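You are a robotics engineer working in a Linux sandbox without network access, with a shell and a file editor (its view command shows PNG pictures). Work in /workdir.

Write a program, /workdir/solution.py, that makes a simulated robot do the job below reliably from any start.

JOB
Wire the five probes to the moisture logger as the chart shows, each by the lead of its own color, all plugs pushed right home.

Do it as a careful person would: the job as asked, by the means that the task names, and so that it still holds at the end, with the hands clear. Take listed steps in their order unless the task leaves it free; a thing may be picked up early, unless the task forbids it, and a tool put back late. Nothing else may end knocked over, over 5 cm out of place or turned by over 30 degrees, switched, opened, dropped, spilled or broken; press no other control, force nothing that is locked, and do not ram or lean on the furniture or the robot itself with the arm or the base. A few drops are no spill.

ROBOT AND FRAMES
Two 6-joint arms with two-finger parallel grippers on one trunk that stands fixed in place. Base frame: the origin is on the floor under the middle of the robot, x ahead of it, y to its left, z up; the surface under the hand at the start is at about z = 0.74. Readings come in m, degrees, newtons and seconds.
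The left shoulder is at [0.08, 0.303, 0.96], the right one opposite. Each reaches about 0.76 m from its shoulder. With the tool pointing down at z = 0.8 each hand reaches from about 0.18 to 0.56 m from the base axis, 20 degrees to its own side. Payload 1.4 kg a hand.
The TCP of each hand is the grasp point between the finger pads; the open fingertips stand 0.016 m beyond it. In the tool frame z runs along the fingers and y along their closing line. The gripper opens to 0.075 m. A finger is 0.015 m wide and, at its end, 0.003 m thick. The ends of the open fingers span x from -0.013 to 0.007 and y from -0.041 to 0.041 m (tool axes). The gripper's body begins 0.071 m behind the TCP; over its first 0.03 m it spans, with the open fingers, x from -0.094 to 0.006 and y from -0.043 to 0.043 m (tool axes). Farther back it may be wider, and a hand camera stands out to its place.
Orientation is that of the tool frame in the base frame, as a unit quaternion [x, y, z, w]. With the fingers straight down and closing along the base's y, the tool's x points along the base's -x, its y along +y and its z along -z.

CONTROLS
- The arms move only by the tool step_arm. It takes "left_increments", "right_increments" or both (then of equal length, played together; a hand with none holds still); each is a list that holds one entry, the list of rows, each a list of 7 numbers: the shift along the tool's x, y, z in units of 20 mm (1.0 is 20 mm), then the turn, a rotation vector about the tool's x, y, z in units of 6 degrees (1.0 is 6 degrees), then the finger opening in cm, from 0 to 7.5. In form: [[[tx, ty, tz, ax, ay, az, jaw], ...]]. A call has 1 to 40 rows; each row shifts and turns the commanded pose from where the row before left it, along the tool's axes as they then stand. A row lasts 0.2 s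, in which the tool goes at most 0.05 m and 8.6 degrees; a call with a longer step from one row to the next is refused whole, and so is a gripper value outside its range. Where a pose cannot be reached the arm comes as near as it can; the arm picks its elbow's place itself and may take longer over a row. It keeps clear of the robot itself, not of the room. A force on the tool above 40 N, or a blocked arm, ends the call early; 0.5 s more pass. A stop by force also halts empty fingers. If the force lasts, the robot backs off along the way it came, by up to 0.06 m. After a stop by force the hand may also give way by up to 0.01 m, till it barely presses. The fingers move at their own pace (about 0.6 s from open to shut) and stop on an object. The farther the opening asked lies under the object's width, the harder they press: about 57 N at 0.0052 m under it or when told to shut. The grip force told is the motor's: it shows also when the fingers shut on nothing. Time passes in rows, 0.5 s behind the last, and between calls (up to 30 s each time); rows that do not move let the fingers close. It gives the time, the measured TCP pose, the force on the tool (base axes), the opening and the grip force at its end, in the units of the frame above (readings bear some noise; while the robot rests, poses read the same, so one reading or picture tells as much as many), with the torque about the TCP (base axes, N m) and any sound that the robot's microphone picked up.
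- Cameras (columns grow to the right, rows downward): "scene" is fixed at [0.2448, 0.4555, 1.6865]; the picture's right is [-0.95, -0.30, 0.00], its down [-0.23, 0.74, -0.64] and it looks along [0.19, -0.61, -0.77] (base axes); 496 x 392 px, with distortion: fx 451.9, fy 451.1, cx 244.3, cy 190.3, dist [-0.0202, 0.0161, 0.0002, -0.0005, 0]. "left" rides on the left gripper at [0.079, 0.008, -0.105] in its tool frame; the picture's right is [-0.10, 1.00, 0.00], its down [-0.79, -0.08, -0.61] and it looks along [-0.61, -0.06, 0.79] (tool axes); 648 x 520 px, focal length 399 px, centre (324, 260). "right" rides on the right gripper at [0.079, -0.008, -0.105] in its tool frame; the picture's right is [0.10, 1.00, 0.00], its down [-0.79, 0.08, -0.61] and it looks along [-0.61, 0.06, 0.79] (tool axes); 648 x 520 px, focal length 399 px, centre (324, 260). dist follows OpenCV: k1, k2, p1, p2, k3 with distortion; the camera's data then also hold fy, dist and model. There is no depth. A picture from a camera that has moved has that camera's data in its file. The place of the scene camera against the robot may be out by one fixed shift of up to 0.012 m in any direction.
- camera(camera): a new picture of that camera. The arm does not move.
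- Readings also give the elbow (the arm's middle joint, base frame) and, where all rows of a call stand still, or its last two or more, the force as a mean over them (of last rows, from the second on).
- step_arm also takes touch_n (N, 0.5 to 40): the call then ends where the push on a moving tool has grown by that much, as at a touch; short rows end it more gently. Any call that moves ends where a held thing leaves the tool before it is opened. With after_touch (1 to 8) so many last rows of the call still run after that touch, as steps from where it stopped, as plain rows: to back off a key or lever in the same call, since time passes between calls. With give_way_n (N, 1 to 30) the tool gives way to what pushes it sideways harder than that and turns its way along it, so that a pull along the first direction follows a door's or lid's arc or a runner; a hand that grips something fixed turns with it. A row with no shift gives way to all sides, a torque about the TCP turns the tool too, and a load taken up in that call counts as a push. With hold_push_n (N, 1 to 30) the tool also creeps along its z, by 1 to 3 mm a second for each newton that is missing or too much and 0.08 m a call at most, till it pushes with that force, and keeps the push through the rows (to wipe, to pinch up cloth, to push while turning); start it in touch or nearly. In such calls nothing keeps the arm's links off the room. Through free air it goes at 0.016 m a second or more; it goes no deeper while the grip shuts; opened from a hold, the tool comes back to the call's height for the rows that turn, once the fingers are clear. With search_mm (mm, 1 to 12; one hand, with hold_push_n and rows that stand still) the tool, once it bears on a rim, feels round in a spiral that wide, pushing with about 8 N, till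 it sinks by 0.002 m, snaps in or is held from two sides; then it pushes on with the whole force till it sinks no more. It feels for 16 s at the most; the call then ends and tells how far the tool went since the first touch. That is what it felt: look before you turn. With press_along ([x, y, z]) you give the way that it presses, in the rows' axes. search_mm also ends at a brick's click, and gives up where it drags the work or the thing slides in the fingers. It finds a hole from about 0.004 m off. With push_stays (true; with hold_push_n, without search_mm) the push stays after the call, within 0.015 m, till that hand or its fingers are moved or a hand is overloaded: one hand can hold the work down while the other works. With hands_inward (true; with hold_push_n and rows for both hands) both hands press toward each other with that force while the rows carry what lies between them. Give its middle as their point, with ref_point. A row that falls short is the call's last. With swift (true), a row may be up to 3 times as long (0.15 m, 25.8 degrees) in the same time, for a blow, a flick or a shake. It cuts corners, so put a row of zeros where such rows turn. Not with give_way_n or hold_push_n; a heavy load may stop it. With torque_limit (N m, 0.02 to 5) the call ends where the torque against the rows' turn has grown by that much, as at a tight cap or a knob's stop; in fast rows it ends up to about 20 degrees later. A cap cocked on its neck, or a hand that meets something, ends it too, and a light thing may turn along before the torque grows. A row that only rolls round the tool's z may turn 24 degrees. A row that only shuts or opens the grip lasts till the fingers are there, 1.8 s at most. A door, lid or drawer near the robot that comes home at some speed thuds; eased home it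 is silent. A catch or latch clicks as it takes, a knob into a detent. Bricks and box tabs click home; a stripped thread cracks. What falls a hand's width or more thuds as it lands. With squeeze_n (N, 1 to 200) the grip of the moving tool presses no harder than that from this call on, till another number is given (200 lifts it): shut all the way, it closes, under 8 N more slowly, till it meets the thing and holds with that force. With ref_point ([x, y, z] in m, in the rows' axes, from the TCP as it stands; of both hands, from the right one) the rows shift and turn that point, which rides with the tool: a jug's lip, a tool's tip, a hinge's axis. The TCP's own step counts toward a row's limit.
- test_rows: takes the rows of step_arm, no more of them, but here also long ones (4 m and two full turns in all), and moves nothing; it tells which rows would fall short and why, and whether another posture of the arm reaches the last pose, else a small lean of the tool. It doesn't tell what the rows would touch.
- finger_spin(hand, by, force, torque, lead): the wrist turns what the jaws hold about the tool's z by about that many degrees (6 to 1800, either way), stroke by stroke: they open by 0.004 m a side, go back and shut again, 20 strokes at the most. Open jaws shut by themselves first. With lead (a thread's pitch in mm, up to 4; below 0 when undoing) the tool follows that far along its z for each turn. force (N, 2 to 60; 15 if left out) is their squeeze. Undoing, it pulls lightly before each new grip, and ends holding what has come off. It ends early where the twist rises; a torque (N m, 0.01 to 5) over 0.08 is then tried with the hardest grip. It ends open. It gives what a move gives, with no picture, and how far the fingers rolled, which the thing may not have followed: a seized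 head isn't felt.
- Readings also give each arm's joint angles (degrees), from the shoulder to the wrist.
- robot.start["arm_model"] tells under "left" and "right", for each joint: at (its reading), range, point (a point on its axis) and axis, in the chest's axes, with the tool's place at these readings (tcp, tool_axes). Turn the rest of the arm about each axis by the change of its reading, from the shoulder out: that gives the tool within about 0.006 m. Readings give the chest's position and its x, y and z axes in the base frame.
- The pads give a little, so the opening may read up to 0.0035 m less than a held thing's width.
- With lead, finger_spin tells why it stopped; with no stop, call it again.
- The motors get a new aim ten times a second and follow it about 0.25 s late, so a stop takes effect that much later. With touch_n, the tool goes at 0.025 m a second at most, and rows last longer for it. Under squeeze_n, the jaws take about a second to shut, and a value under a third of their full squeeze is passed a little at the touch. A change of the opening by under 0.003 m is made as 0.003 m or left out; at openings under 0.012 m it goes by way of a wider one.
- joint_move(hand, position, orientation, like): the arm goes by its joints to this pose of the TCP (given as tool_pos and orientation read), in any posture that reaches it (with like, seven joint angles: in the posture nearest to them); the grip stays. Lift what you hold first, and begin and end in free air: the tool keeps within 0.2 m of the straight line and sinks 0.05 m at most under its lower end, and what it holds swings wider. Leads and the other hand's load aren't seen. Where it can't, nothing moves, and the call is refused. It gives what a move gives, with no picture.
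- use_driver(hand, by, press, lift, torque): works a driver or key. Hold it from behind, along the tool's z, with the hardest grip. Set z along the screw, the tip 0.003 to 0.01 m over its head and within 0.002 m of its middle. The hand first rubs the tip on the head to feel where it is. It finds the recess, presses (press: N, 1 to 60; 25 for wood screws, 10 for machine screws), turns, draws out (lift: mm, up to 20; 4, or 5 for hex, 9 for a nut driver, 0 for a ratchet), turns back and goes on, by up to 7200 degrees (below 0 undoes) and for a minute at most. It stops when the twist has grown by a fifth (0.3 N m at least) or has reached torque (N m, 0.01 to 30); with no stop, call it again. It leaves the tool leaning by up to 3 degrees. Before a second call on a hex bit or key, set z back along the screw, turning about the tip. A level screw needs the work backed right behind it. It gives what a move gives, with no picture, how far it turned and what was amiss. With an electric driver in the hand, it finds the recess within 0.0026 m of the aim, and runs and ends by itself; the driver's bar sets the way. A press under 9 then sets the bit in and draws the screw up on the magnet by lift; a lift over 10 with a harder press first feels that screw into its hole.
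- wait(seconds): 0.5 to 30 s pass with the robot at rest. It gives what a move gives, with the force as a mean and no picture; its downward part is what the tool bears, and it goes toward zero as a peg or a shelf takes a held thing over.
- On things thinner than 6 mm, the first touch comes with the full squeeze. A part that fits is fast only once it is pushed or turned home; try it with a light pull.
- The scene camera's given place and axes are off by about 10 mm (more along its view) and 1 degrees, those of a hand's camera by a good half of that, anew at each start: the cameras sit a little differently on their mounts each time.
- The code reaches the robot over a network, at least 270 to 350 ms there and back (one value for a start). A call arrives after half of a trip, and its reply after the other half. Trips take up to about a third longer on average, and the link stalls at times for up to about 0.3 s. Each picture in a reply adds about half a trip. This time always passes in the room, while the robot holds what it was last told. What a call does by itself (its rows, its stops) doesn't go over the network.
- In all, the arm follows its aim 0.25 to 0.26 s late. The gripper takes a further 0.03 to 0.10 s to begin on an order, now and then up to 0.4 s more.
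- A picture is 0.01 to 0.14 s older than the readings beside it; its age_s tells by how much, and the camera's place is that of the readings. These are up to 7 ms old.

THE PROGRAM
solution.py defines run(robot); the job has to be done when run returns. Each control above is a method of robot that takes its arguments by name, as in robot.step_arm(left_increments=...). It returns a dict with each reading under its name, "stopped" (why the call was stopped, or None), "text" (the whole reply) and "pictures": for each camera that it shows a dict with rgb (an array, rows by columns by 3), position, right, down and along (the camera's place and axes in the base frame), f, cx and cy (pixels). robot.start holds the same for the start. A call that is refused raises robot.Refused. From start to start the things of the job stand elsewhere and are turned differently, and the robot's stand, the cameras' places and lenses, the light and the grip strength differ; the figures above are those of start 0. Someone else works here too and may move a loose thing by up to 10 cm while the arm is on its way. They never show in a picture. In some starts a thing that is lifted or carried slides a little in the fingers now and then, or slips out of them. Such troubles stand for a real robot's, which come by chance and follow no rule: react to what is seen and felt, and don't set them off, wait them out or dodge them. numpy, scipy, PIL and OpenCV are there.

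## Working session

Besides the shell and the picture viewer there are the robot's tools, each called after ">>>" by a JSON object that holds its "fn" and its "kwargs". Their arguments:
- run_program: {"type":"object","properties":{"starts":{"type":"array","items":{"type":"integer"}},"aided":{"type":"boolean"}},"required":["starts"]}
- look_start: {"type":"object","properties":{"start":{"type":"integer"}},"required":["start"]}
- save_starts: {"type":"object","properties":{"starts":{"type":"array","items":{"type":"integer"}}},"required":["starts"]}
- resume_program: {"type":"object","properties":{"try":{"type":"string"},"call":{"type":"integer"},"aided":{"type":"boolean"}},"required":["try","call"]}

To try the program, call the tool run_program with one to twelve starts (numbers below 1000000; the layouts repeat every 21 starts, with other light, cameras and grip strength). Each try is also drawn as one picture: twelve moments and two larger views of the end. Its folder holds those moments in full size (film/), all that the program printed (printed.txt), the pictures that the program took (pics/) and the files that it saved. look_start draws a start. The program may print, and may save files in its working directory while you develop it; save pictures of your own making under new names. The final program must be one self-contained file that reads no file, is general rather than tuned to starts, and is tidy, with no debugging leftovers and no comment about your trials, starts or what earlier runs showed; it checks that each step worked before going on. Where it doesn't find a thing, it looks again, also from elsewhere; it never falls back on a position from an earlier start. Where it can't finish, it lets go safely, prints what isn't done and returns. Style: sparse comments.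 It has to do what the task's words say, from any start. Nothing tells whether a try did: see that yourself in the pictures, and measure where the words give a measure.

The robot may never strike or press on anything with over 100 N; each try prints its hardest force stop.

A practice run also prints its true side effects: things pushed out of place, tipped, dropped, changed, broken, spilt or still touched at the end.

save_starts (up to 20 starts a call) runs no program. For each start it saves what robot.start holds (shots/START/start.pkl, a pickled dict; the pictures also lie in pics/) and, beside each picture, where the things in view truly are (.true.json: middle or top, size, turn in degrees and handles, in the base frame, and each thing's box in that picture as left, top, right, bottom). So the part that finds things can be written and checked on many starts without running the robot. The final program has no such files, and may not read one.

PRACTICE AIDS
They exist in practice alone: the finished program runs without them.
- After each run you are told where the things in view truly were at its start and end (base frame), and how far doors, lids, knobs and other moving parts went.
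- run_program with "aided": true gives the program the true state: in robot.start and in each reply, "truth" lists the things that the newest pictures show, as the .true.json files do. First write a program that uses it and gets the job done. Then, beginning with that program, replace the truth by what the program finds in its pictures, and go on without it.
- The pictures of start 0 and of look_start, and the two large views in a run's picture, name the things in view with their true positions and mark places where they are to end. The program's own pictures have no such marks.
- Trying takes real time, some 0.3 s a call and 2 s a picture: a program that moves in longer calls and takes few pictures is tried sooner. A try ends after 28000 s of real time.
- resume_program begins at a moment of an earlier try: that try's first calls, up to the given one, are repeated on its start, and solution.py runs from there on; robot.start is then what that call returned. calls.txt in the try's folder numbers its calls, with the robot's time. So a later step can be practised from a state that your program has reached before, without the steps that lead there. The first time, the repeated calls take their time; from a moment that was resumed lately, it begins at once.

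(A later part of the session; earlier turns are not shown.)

```bash
cd /workdir && cat param && ls && wc -l src/*.py && cat build.sh && ls runs | tail -20
```

```text
{'resume':'/workdir/runs/034_start47/ck103.pkl','limit':220,'only':['blue']}
build.sh
c3.py
dev.py
dg.py
e1.py
e2.py
e23.py
e24.py
e3.py
e4.py
e5.py
e6.py
e7.py
e8.py
ecommon.py
ed.py
hs.py
kin.py
lg.py
m1.py
mock.py
mont.py
mv.py
nv.py
obs.pkl
old
p1.py
param
pics
ps.py
pv.py
runs
sh.py
shots
solution.py
src
start0
sv.py
t1.py
t10.py
t11.py
t12.py
t13.py
t14.py
t15.py
t16.py
t17.py
t18.py
t19.py
t2.out
t2.py
t20.py
t21.py
t22.py
t23.py
t24.py
t25.py
t26.py
t27.py
t28.py
t29.py
t3.py
t30.py
t31.py
t32.py
t33.py
t34.py
t35.py
t36.py
t37.py
t38.py
t39.py
t4.py
t40.py
t41.py
t42.py
t43.py
t44.py
t44b.py
t45.py
t46.py
t47.py
t48.py
t49.py
t5.py
t50.py
t51.py
t52.py
t53.py
t54.py
t6.py
t7.py
t8.py
t9.py
tr.py
v
   186 src/arm.py
   254 src/bench.py
   166 src/core.py
    68 src/dbg.py
    36 src/e20.py
    41 src/e21.py
    15 src/e25.py
    26 src/e27.py
    13 src/e28.py
   687 src/job.py
    89 src/motion0.py
   375 src/plan.py
   332 src/see.py
   129 src/view.py
  2417 total
#!/bin/bash
cd /workdir; cat src/core.py src/dbg.py src/view.py src/arm.py src/see.py src/bench.py src/plan.py src/job.py $@ > solution.py; python3 -c "import ast;ast.parse(open('solution.py').read())"
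026_start1
026_start10
026_start12
026_start15
026_start3
027_start1
028_start1
029_start1
030_start1
031_start1
032_start1
033_start1
034_start44
034_start47
034_start54
035_start47
036_start47
037_start47
038_start47
039_start47
```

```bash
cd /workdir && cat src/core.py src/dbg.py src/view.py src/arm.py
```

```text
import collections
import functools
import itertools

import cv2
import numpy as np
from scipy.optimize import least_squares
from scipy.sparse.csgraph import dijkstra, minimum_spanning_tree
from scipy.spatial import KDTree
from scipy.spatial.transform import Rotation as Rot

UP = np.array([0.0, 0.0, 1.0])
JOINTS = [0, 1, 3, 4, 5, 6]
LAG_RISING = np.radians([0.24, 1.07, 0.72, 0.64, 0.66, 0.53])
LAG_FALLING = np.radians([-0.28, -1.06, -1.1, -0.68, -0.66, -0.58])
BACKLASH = np.radians([0.2, 0, 0, 0, 0, 0])
STIFFNESS = np.array([80.0, 80, 80, 10, 10, 10])
# A finger in sections along the tool's z: z, x of its sloping flank, thickness.
FINGER = [(0.016, -0.004, 0.003), (0.0, -0.016, 0.006), (-0.03, -0.042, 0.016), (-0.054, -0.094, 0.028)]
FINGERTIPS = np.array([[0.0024, -0.0411, 0.016], [0.0024, 0.0411, 0.016]])

TABLE, PORT_Z, PROBE_TOP, SOCKET_Z = 0.74, 0.7853, 0.79, 0.81
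PORT_PITCH, PORT_RADIUS, PORT_SETBACK, SOCKET_RADIUS = 0.0454, 0.0095, 0.004, 0.014
PLUG_RADIUS, PLUG_HALF, PIN_RADIUS, PIN_LENGTH = 0.0065, 0.0142, 0.002, 0.014
MAP_CORNER, MAP_SIZE, MAP_CELL = np.array([0.1, -1.1]), (230, 550), 0.004
CORD_RADIUS, CORD_LENGTH, LEAD_LENGTH, LANE_STEP = 0.002, 0.426, 0.53, 0.025
PINCH, LEVER, STEEPEST = np.array([-0.001, 0.0, 0.0095]), 0.033, 66
HOVER, TRAVEL_Z, HOIST_Z = 0.06, 0.89, 1.39
COLOURS = ("blue", "green", "yellow", "white", "red")
ENDS = ("port", "probe")

Lay = collections.namedtuple("Lay", "cost poses roll line", defaults=[None] * 3)
Grasp = collections.namedtuple("Grasp", "cost arm centre axis part tilt opening angles which", defaults=[None] * 8)
# The parts by which a lead is taken; the neck is the raised cord just behind a plug.
Part = collections.namedtuple("Part", "radius height setback squeeze openings")
PLUG = Part(PLUG_RADIUS, PLUG_RADIUS, 0, 200, (0.0098, 0.0142))
NECK = Part(0.003, 0.006, 0.026, 12, (0.0008, 0.0142))
CORD = Part(CORD_RADIUS, CORD_RADIUS, 0, 8, (0.0008, 0.0052))


def unit(v):
    v = np.asarray(v, float)
    return v / max(np.linalg.norm(v), 1e-12)


def norm(v):
    return float(np.linalg.norm(v))


def turn(v):
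    return cv2.Rodrigues(np.asarray(v, float))[0]


def turn_of(R):
    return Rot.from_matrix(R).as_rotvec()


def heading(deg):
    return np.array([np.cos(np.radians(deg)), np.sin(np.radians(deg)), 0.0])


def frame(z, x):
    """Axes with the given z and with x as near to the given one as can be."""
    z = unit(z)
    x = unit(x - np.dot(x, z) * z)
    return np.column_stack([x, np.cross(z, x), z])


def wrap(angle):
    return (angle + np.pi) % (2 * np.pi) - np.pi


def flat(v):
    return np.asarray(v, float) * [1, 1, 0]


def at_height(p, z):
    return flat(p) + UP * z


def lengths(v):
    return np.linalg.norm(v, axis=-1)


def other(end):
    return ENDS[end == ENDS[0]]


def shortfall(value, wanted):
    return np.maximum(wanted - value, 0)


def distances(points, others):
    return KDTree(np.vstack([*others, [9, 9, 9]])).query(points)[0]


def circle(radius, count=36):
    angle = np.linspace(0, 2 * np.pi, count, endpoint=False)
    return radius * np.column_stack([np.cos(angle), np.sin(angle), 0 * angle])


def turns(axis, angles):
    return Rot.from_rotvec(np.multiply.outer(np.atleast_1d(angles), axis)).as_matrix()


class Kinematics:
    """A base yaw, three parallel pitch joints, a wrist yaw and a roll."""

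    def __init__(self, start, side):
        model = start["arm_model"][side]
        chest = np.array(start["chest position"])
        self.at = np.radians(model["at"])[JOINTS]
        self.range = np.radians(model["range"])[JOINTS]
        self.point = np.array(model["point"])[JOINTS] + chest
        self.axis = np.array([unit(model["axis"][k]) for k in JOINTS])
        self.tcp = np.array(model["tcp"]) + chest
        self.axes = Rot.from_matrix(np.array(model["tool_axes"]).T).as_matrix()
        wrist = self.point[5] + self.axis[5] * np.dot(self.point[4] - self.point[5], self.axis[5])
        self.wrist = self.axes.T @ (wrist - self.tcp)
        outward = np.cross(self.axis[1], UP)
        self.bearing = np.arctan2(outward[1], outward[0])
        chain = np.vstack([self.point[1:4], wrist]) - self.point[0]
        chain = chain @ outward - 1j * chain[:, 2]
        self.shoulder, self.links = chain[0], np.diff(chain)
        self.range[2] = self.at[2] - np.angle(self.links[1] / self.links[0]) + 0.35, self.range[2, 1] - 0.17
        self.range[4] += 0.2, -0.2
        self.pitch = np.arctan2(-self.axes[2, 2], self.axes[:, 2] @ outward)
        self.yaw = np.arcsin(self.axes[:, 2] @ self.axis[1])
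        self.yaw_sign = np.sign(np.cross(self.axis[4], self.axes[:, 2]) @ self.axis[1])

    def forward(self, q):
        """The tool's position and axes, and a point on each joint's axis."""
        R, t = np.eye(3), np.zeros(3)
        points = np.empty((6, 3))
        for i, d in enumerate(q - self.at):
            points[i] = R @ self.point[i] + t
            R = R @ turn(self.axis[i] * d)
            t = points[i] - R @ self.point[i]
        return R @ self.tcp + t, R @ self.axes, points

    def inverse(self, p, R):
        """Joint angles for one pose or many; the elbow is straight where the arm is too short."""
        single = np.ndim(R) == 2 and np.ndim(p) == 1
        R = np.reshape(R, (-1, 3, 3))
        w = p + R @ self.wrist - self.point[0]
        R = np.broadcast_to(R, (len(w), 3, 3))
        z = R[:, :, 2]
        bearing = np.arctan2(w[:, 1], w[:, 0])
        c, s = np.cos(bearing), np.sin(bearing)
        pitch = wrap(np.arctan2(-z[:, 2], z[:, 0] * c + z[:, 1] * s) - self.pitch)
        upper, fore, last = self.links
        span = np.hypot(w[:, 0], w[:, 1]) - 1j * w[:, 2] - self.shoulder - last * np.exp(1j * pitch)
        cosine = (abs(span) ** 2 - abs(upper) ** 2 - abs(fore) ** 2) / (2 * abs(upper * fore))
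        elbow = np.arccos(np.clip(cosine, -1, 1)) - np.angle(fore / upper)
        lift = np.angle(span / (upper + fore * np.exp(1j * elbow)))
        yaw = (np.arcsin(np.clip(z[:, 1] * c - z[:, 0] * s, -1, 1)) - self.yaw) * self.yaw_sign
        swivel = wrap(bearing - self.bearing)
        rest = (turns(UP, swivel) @ turns(self.axis[1], pitch) @ turns(self.axis[4], yaw)).transpose(0, 2, 1)
        roll = Rot.from_matrix(rest @ R @ self.axes.T).as_rotvec() @ self.axis[5]
        q = np.column_stack([swivel * self.axis[0, 2], lift, elbow, pitch - lift - elbow, yaw, roll])
        q = wrap(q + self.at)
        return q[0] if single else q

    def margin(self, q):
        """Degrees to the nearest joint stop; a straight elbow and a sideways wrist count as stops."""
        return np.degrees(np.minimum(q - self.range[:, 0], self.range[:, 1] - q)).min(axis=-1)


import os, pickle, time
np.set_printoptions(precision=1,suppress=True,linewidth=250)
_LOG=open('log.txt','w') if not globals().get('OFFLINE') else None
_N=[0,0]
PARAM=eval(open('/workdir/param').read().strip() or '{}') if not globals().get('OFFLINE') else {}
RESUME=PARAM.get('resume')
VIEWS=[]
TRUTH={}
def log(*a):
    print(*a,file=_LOG,flush=True)
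class Spy:
    def __init__(s,robot): s.r=robot; s.start=robot.start; s.Refused=robot.Refused
    def __getattr__(s,name):
        def f(**k):
            _N[0]+=1
            if _N[0]>PARAM.get('limit',1500): raise SystemError('limit')
            r=getattr(s.r,name)(**k)
            if name=='step_arm': _N[1]=_N[0]
            if name=='camera' and k['camera']!='scene':
                s.last=r; TRUTH['now']=r.get('truth',[]); TRUTH['pic']=r['pictures'][k['camera']]
            return r
        return f
def trace(x,reply=None):
    if reply is None:
        x.n=_N[0]; x.truth=TRUTH.get('now'); x.picture=TRUTH.get('pic')
        VIEWS.append(dict(n=x.n,side=x.arm.side,opening=x.opening,errors=x.arm.errors.copy(),truth=x.truth,q=x.q,held=x.held,picture={k:v for k,v in x.picture.items() if k!='rgb'}))
        log(f'#{_N[0]} pic',x.arm.side,'p',x.p*1000)
    else:
        extra=[l for l in reply['text'].split('\n') if not any(w in l[:24] for w in ('t:','_tool_pos','_orientation','_ft_','_opening','_finger','_joint','_elbow','chest','_mean','joints allow','stops so')) or l.startswith('stopped')]
        log(f'#{_N[0]}',x.side,'t',reply['t'],'p',1000*x.pose()[0],'lag',np.degrees(x.kin.inverse(*x.aim)-x.q),'F',np.array(reply[x.side+'_ft_force']),'open',round(x.opening*1000,1),reply[x.side+'_finger_force'],'elbow',reply[x.side+'_joint angles'][3],round(np.degrees(x.q[2]),1),extra or '')
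def dump(job):
    pickle.dump(dict(views=VIEWS,start={k:v for k,v in job.robot.start.items()},errors={a.side:a.errors for a in job.arms},mounts={a.side:a.mount for a in job.arms},bench={k:v for k,v in job.bench.__dict__.items()}),open('state.pkl','wb'))
def true_plugs(view,colour):
    out=[]
    for t in view.truth or []:
        if t['name']==colour+' probe plug': out.append(t)
    return out
def true_held(view,colour):
    T=true_plugs(view,colour)
    if not T: return ''
    t=min(T,key=lambda t:norm(np.array(t['centre'])-view.p))
    return f"true {t['centre']} tilt {t['tilt']} yaw {t['yaw']}"
def checkpoint(job):
    log('CHECKPOINT',_N[1])
    pickle.dump(dict(start=dict(job.robot.start),n=_N[1],busy=job.busy and job.busy.side,bench=job.bench.__dict__,arms=[{k:v for k,v in a.__dict__.items() if k not in ('robot','kin')} for a in job.arms]),open(f'ck{_N[1]}.pkl','wb'))
def restore(robot):
    S=pickle.load(open(RESUME,'rb')); spy=Spy(robot); spy.start=S['start']; job=Job(spy); _N[0]=_N[1]=S['n']
    job.bench.__dict__.update(S['bench'])
    if PARAM.get('only'): job.order=lambda:[c for c in PARAM['only'] if job.open_ends(c)]; job.verify=lambda:None
    for a,d in zip(job.arms,S['arms']):
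        a.__dict__.update(d)
        if a.side==S['busy']: job.busy=a
    return job
def true_alpha(view,colour):
    T=true_plugs(view,colour)
    if not T: return ''
    t=min(T,key=lambda t:norm(np.array(t['centre'])-view.p))
    A=np.arange(-30,130,0.5); ax=np.column_stack([np.sin(np.radians(A)),0*A,np.cos(np.radians(A))])
    tilt=np.degrees(np.arccos(-(ax@view.R.T)[:,2])); tilt=np.minimum(tilt,180-tilt); e=abs(tilt-t['tilt'])
    k=[i for i in range(1,len(A)-1) if e[i]<=e[i-1] and e[i]<e[i+1] and e[i]<3]
    return 'TRUE '+'/'.join('%.0f'%A[i] for i in k)
def true_all(view,colour,job):
    T=view.truth or []
    lg=[t for t in T if 'logger' in t['name']]
    if lg and view.arm is job.nearest(job.bench.ports()[2]): TRUTH['off']=flat(job.bench.boxes()[0][0]-lg[0]['centre'])
    return 'TRUE '+' '.join(str((np.array(t['centre'])+TRUTH.get('off',0))*1000)+str(t['tilt']) for t in true_plugs(view,colour))


class View:
    """A picture of a hand camera, placed by that arm's calibration."""

    def __init__(self, picture, arm):
        self.arm, self.q, self.opening, self.held = arm, arm.q + arm.slack, arm.opening, arm.held
        self.rgb = np.ascontiguousarray(picture["rgb"][..., :3])
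        self.focal, self.centre = float(picture["f"]), np.array([picture["cx"], picture["cy"]], float)
        self.size = np.array(self.rgb.shape[1::-1])
        self.tone = np.log(cv2.GaussianBlur(self.rgb.astype(np.float32), (0, 0), 0.7) + 8)
        self.warm, self.cool = self.tone[..., 0] - self.tone[..., 1], self.tone[..., 2] - self.tone[..., 1]
        self.bright = self.tone.max(axis=2)
        self.table = (self.warm < -0.17) & (self.cool > -0.3) & (self.cool < 0.12)
        self.level = np.median(self.bright[self.table]) if self.table.any() else 4.5
        self.place()

    def place(self):
        self.p, self.R = self.arm.pose(self.q)
        self.origin, self.axes = self.arm.eye(self.p, self.R)
        hidden = np.zeros(self.rgb.shape[:2], np.uint8)
        parts = [[(x, y, z) for x in (0.007, -0.094) for y in (-0.09, 0.09) for z in (-0.054, -0.1)]]
        for sign in (-1, 1):
            cuts = [[(x, sign * (self.opening / 2 + y), z) for x in (0.007, flank) for y in (0, thick + 0.002)]
                    for z, flank, thick in FINGER]
            parts += [a + b for a, b in zip(cuts, cuts[1:])]
        if self.held is not None:
            tip, axis = self.held[:2]
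            ring = circle(1.0, 12) @ frame(axis, np.array([0.0, 1, 0])).T
            for radius, ends in ((PIN_RADIUS, (0, PIN_LENGTH)), (PLUG_RADIUS, (PIN_LENGTH, 0.06))):
                parts.append(np.vstack([tip - end * axis + radius * ring for end in ends]))
        for part in parts:
            cv2.fillConvexPoly(hidden, cv2.convexHull(np.int32(self.project(self.p + np.array(part) @ self.R.T))), 1)
        self.free = cv2.dilate(hidden, np.ones((5, 5), np.uint8)) == 0

    def project(self, points):
        c = (points - self.origin) @ self.axes
        return c[..., :2] / np.maximum(c[..., 2:], 1e-3) * self.focal + self.centre

    def rays(self, uv):
        return (np.asarray(uv, float) - self.centre) / self.focal @ self.axes[:, :2].T + self.axes[:, 2]

    def on_plane(self, uv, z):
        d = self.rays(uv)
        return self.origin + d * (z - self.origin[2]) / np.minimum(d[..., 2:], -1e-3)

    def inside(self, uv, margin=0):
        return np.all((uv >= margin) & (uv < self.size - 1 - margin), axis=-1)

    def shows(self, points):
        uv = self.project(points)
        return self.inside(uv, 2) & (sample(self.free, uv) > 0.5)

    def shade(self, colour):
        """An image that is above zero where the picture has that colour."""
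        warm, cool = self.warm, self.cool
        if colour == "white":
            terms = [0.2 - abs(warm), 0.2 - abs(cool + 0.04), self.bright - self.level - 0.2]
        else:
            terms = {"blue": [cool - 0.25], "green": [-cool - 0.3, -warm - 0.25], "red": [warm - 0.45, cool + 0.45],
                     "yellow": [-cool - 0.42, warm + 0.2, 0.27 - warm],
                     "wood": [warm - 0.15, -cool - 0.15]}[colour]
        return np.min(terms, axis=0)

    def tint(self, colour):
        """An image that goes evenly from 0 on the table to about 1 on a lead of that colour."""
        if colour == "white":
            return 0.8 * (self.bright - self.level) + 1.2 * (self.warm + 0.37)
        if colour == "red":
            return (self.warm + 0.37) / 1.4
        return (self.cool + 0.06) / {"blue": 0.65, "green": -0.55, "yellow": -0.8}[colour]

    def from_above(self, z, cell=0.001):
        """Points of a level grid under the camera, and where each lies in the picture."""
        half = 1.25 * max(self.origin[2] - z, 0.02)
        steps = np.arange(-half, half, cell)
        points = np.dstack(np.meshgrid(steps, steps, [0.0], indexing="ij")) + at_height(self.origin, z)
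        return points, self.project(points)


def camera_axes(picture):
    return Rot.from_matrix(np.column_stack([picture[k] for k in ("right", "down", "along")])).as_matrix()


def sample(image, uv):
    places = np.clip(uv, -9, 9999).astype(np.float32).reshape(-1, 2)
    grid = np.resize(places, (max(-(-len(places) // 1000), 1), 1000, 2))
    out = cv2.remap(np.float32(image), grid, None, cv2.INTER_LINEAR, borderMode=cv2.BORDER_REPLICATE)
    return out.reshape((-1,) + image.shape[2:])[:len(places)].reshape(np.shape(uv)[:-1] + image.shape[2:])


def peaks(score, least, size):
    score = np.float32(score)
    return np.nonzero((score > least) & (score == cv2.dilate(score, np.ones((size, size), np.uint8))))


def hoop(*radii):
    n = max(radii)
    kernel = np.zeros((2 * n + 1, 2 * n + 1), np.uint8)
    for radius in radii:
        kernel[tuple(np.rint(circle(radius, 24)[:, :2].T + n).astype(int))] = 1
    return kernel


def fit_outline(view, image, outline, x, spread, reaches=(6, 3, 2), least=0.1):
    """Move a model until its outline lies on edges of the image.

    outline(x) gives points of the outline and points just outside them, where the image is lower;
    spread is how far each of the model's numbers may be off. Returns x and which points lie on an edge.
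    """
    x = first = np.array(x, float)
    for reach in reaches:
        uv, outer = (view.project(points) for points in outline(x))
        normal = (outer - uv) / np.maximum(lengths(outer - uv), 1e-9)[:, None]
        steps = np.arange(-reach - 1, reach + 1.01, 0.5)
        profile = sample(image, uv[:, None] + steps[:, None] * normal[:, None])
        drop = profile[:, :-4] - profile[:, 4:]
        weight = np.maximum(drop - 0.7 * drop.max(axis=1, keepdims=True), 0) ** 2 + 1e-12
        weight *= np.abs(np.arange(drop.shape[1]) - drop.argmax(axis=1)[:, None]) <= 3
        shift = weight @ steps[2:-2] / weight.sum(axis=1)
        seen = (drop.max(axis=1) > least) & view.inside(uv, 3)
        edge = np.sum(uv * normal, axis=1) + shift

        def misses(y):
            return np.sum(view.project(outline(y)[0]) * normal, axis=1) - edge

        x = least_squares(lambda y: np.r_[misses(y)[seen], (y - first) / spread], x, x_scale=spread,
                          loss="cauchy", f_scale=max(0.6, reach / 4), max_nfev=12).x
    return x, seen & (np.abs(misses(x)) < 1.0)


class Arm:
    """One arm. Its poses are true ones: the readings as corrected by the calibration."""

    def __init__(self, robot, side):
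        self.robot, self.side = robot, side
        self.sign = 1 if side == "left" else -1
        self.kin = Kinematics(robot.start, side)
        self.base = flat(self.kin.point[0])
        self.errors, self.slack, self.snapped = np.zeros(15), np.zeros(6), False
        self.read(robot.start)
        self.aim = self.told
        self.jaw, self.mount, self.held, self.tether = 7.5, None, None, None

    def read(self, reply):
        side = self.side
        self.told = np.array(reply[side + "_tool_pos"]), Rot.from_quat(reply[side + "_orientation"]).as_matrix()
        self.q = self.kin.inverse(*self.told)
        self.flipped = np.radians(reply[side + "_joint angles"][3]) < self.kin.range[2, 0] - 0.35
        self.opening = reply[side + "_opening"]
        self.snapped = self.snapped or "snap" in reply["text"]

    def pose(self, q=None):
        p, R, _ = self.kin.forward((self.q + self.slack if q is None else q) + self.errors[:6])
        return p + self.errors[12:], R

    def eye(self, p, R):
        return p + R @ (self.mount[0] + self.errors[6:9]), R @ turn(self.errors[9:12]) @ self.mount[1]

    def joints(self, p, R):
        return self.kin.inverse(p - self.errors[12:], R) - self.errors[:6]

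    def margin(self, p, R):
        return self.kin.margin(self.joints(p, R))

    def upright(self, p, toward, lean=0.0):
        """Fingers down, the camera to one side, then leant so that the fingers point away from the base."""
        return turn(np.cross(unit(flat(p) - self.base), UP) * np.radians(lean)) @ frame(-UP, toward)

    def look(self):
        picture = self.robot.camera(camera=self.side)["pictures"][self.side]
        if self.mount is None:
            p, R = self.told
            self.mount = R.T @ (picture["position"] - p), R.T @ camera_axes(picture)
        view = View(picture, self)
        trace(view)
        return view

    def play(self, track, rest=2, **options):
        """Command a row of joint angles, as finely as the rows ask. False if the arm was stopped."""
        poses, last = [], self.kin.inverse(*self.aim)
        for q in track:
            probe = [self.kin.forward(last + (q - last) * u)[:2] for u in np.linspace(0, 1, 9)]
            need = max(max(norm(b[0] - a[0]) / 0.036, np.degrees(norm(turn_of(a[1].T @ b[1]))) / 7)
                       for a, b in zip(probe, probe[1:]))
            count = max(int(np.ceil(8 * need)), 1)
            poses += [self.kin.forward(last + (q - last) * k / count)[:2] for k in range(1, count + 1)]
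            last = q
        poses += (poses[-1:] or [self.aim]) * rest
        for k in range(0, len(poses), 40):
            rows = []
            for p, R in poses[k:k + 40]:
                shift, spin = self.aim[1].T @ (p - self.aim[0]), np.degrees(turn_of(self.aim[1].T @ R))
                rows.append([float(v) for v in (*shift / 0.02, *spin / 6, self.jaw)])
                self.aim = p, R
            reply = self.robot.step_arm(**{self.side + "_increments": [rows]}, **options)
            self.read(reply)
            trace(self, reply)
            lag = self.kin.inverse(*self.aim) - self.q
            self.slack = np.where(abs(lag) > np.radians(0.15), -BACKLASH * np.sign(lag), self.slack)
            if reply["stopped"] or "out of reach" in reply["text"] or self.flipped:
                self.settle()
                return False
        return True

    def settle(self):
        """Make the commanded pose known again, with the elbow up, after a call that ended early."""
        q = np.clip(self.q, *self.kin.range.T)
        p, R = self.aim = self.kin.forward(q)[:2]
        try:
            self.read(self.robot.joint_move(hand=self.side, position=p.tolist(), like=np.insert(np.degrees(q), 2, 0).tolist(),
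                                            orientation=Rot.from_matrix(R).as_quat().tolist()))
        except self.robot.Refused as refusal:
            log('! refused', refusal)
            self.aim = self.told

    def leading(self, track):
        """The aims that bring the joints, which lag by their friction, along a track."""
        aims, q, aim = [], self.q + self.slack, self.kin.inverse(*self.aim)
        for target in track:
            moves = np.abs(target - q) > np.radians(0.08)
            aim = np.where(moves, target + np.where(target > q, LAG_RISING + BACKLASH, LAG_FALLING - BACKLASH), aim)
            q = np.where(moves, target, q)
            aims.append(aim)
        return aims

    def line(self, start, end, step):
        (p0, R0), (p1, R1) = start, end
        spin = turn_of(R0.T @ R1)
        count = int(np.ceil(max(norm(p1 - p0) / step, np.degrees(norm(spin)) / 6, 1)))
        return [(p0 + (p1 - p0) * k / count, R0 @ turn(spin * k / count)) for k in range(1, count + 1)]

    def follow(self, poses, rest=2):
        track = [self.joints(*pose) for pose in poses]
        return self.play(self.leading([q for q in track if self.kin.margin(q) > -3]), rest)

    def move(self, p, R=None, step=0.025, rest=2):
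        now = self.pose()
        return self.follow(self.line(now, (p, now[1] if R is None else R), step), rest)

    def travel(self, p, R):
        """Go up, across above all that stands on the table, and down; higher where a held lead would hang slack."""
        def raised(p, R):
            rise = max(TRAVEL_Z - hand_at(p, R, self.opening)[:, 2].min(), 0)
            lifts = [rise]
            if self.tether is not None:
                taut = self.tether[2] + np.sqrt(max(0.3 ** 2 - norm(flat(p - self.tether)) ** 2, 0))
                lifts = np.linspace(max(min(taut, 1.06) - p[2], rise), rise, 4)
            inward = unit(self.base - flat(p))
            places = np.array([p + lift * UP + k * rise * inward for k in np.arange(0, 1.01, 0.1) for lift in lifts])
            return places[np.minimum(self.margin(places, R), 2).argmax()], R

        now = self.pose()
        first, last = raised(*now), raised(p, R)
        track = np.linspace(self.joints(*first), self.joints(*last), 40)
        if self.kin.margin(track[-1]) < -3:
            return False
        count = np.degrees(np.abs(track[-1] - track[0]) * [1.5, 1.5, 1.5, 1, 1, 1]).max() / 6
        across = [raised(*self.pose(q)) for q in np.linspace(track[0], track[-1], int(count) + 2)[1:]]
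        return self.follow(self.line(now, first, 0.03) + across + self.line(last, (p, R), 0.025))

    def inch(self, step, rows=1):
        """Turn joints by small angles against their friction; the others get an aim that leaves them where they are."""
        lag = np.where(step > 0, LAG_RISING, LAG_FALLING)
        lead = (self.kin.inverse(*self.aim) - self.q) / lag
        lead = lag * np.where(lead > 0.4, np.minimum(lead, 2), 0.9)
        aim = np.where(abs(step) > 0.001, step + lead + BACKLASH * np.sign(step) + self.slack, (LAG_RISING + LAG_FALLING) / 2)
        return self.play([self.q + aim - step * rest for rest in np.linspace(0, 1, rows)[::-1]])

    def tip(self, pose=None):
        """The tip of the held plug, or else of the fingers."""
        p, R = pose or self.pose()
        return p + R @ (FINGERTIPS.mean(axis=0) if self.held is None else self.held[0])

    def jacobian(self):
        p, R, points = self.kin.forward(self.q)
        axes = np.array([turn_of(self.kin.forward(self.q + 1e-3 * step)[1] @ R.T) for step in np.eye(6)]) / 1e-3
        return np.cross(axes, self.tip((p, R)) - points).T

    def rise(self, height):
        """Move the tip up or down by the shoulder alone, along an arc that friction cannot bend."""
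        z = self.tip()[2]
        self.inch(np.eye(6)[1] * height / self.jacobian()[2, 1])
        return self.tip()[2] - z

    def touch_down(self, z, known):
        """Lower the held tip onto a surface at about that height, or at just that height if it is known."""
        self.rise(z - 0.003 - self.tip()[2])
        for _ in range(6):
            if (known and self.tip()[2] < z + 0.0006) or self.rise(-0.004) > -0.002:
                break

    def steer(self, target):
        """Move the held tip by the wrist alone onto the shoulder's arc through the target."""
        for _ in range(4):
            step, jacobian = np.zeros(6), self.jacobian()
            step[3:5] = np.linalg.solve(jacobian[:, [1, 3, 4]], target - self.tip())[1:]
            log('  steer', np.degrees(step[3:5] * 10))
            if norm(jacobian @ step) < 0.0004:
                break
            self.inch(np.clip(step, -0.04, 0.04), 4)

    def press(self, force, rows=1, q=None):
        """Aim the joints so far beyond where they stand that the held tip bears with this force."""
        spring = force @ self.jacobian() / STIFFNESS
        q = self.q if q is None else q
        aim = q + spring + np.clip(2 * spring + 10 * (q - self.q), LAG_FALLING, LAG_RISING)
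        return self.play(np.linspace(self.kin.inverse(*self.aim), aim, rows + 1)[1:], 1)

    def grip(self, jaw, rest=1, **options):
        self.jaw = jaw
        return self.play([], rest, **options)

    def holds(self, part=NECK):
        return part.openings[0] < self.opening < part.openings[1]
```

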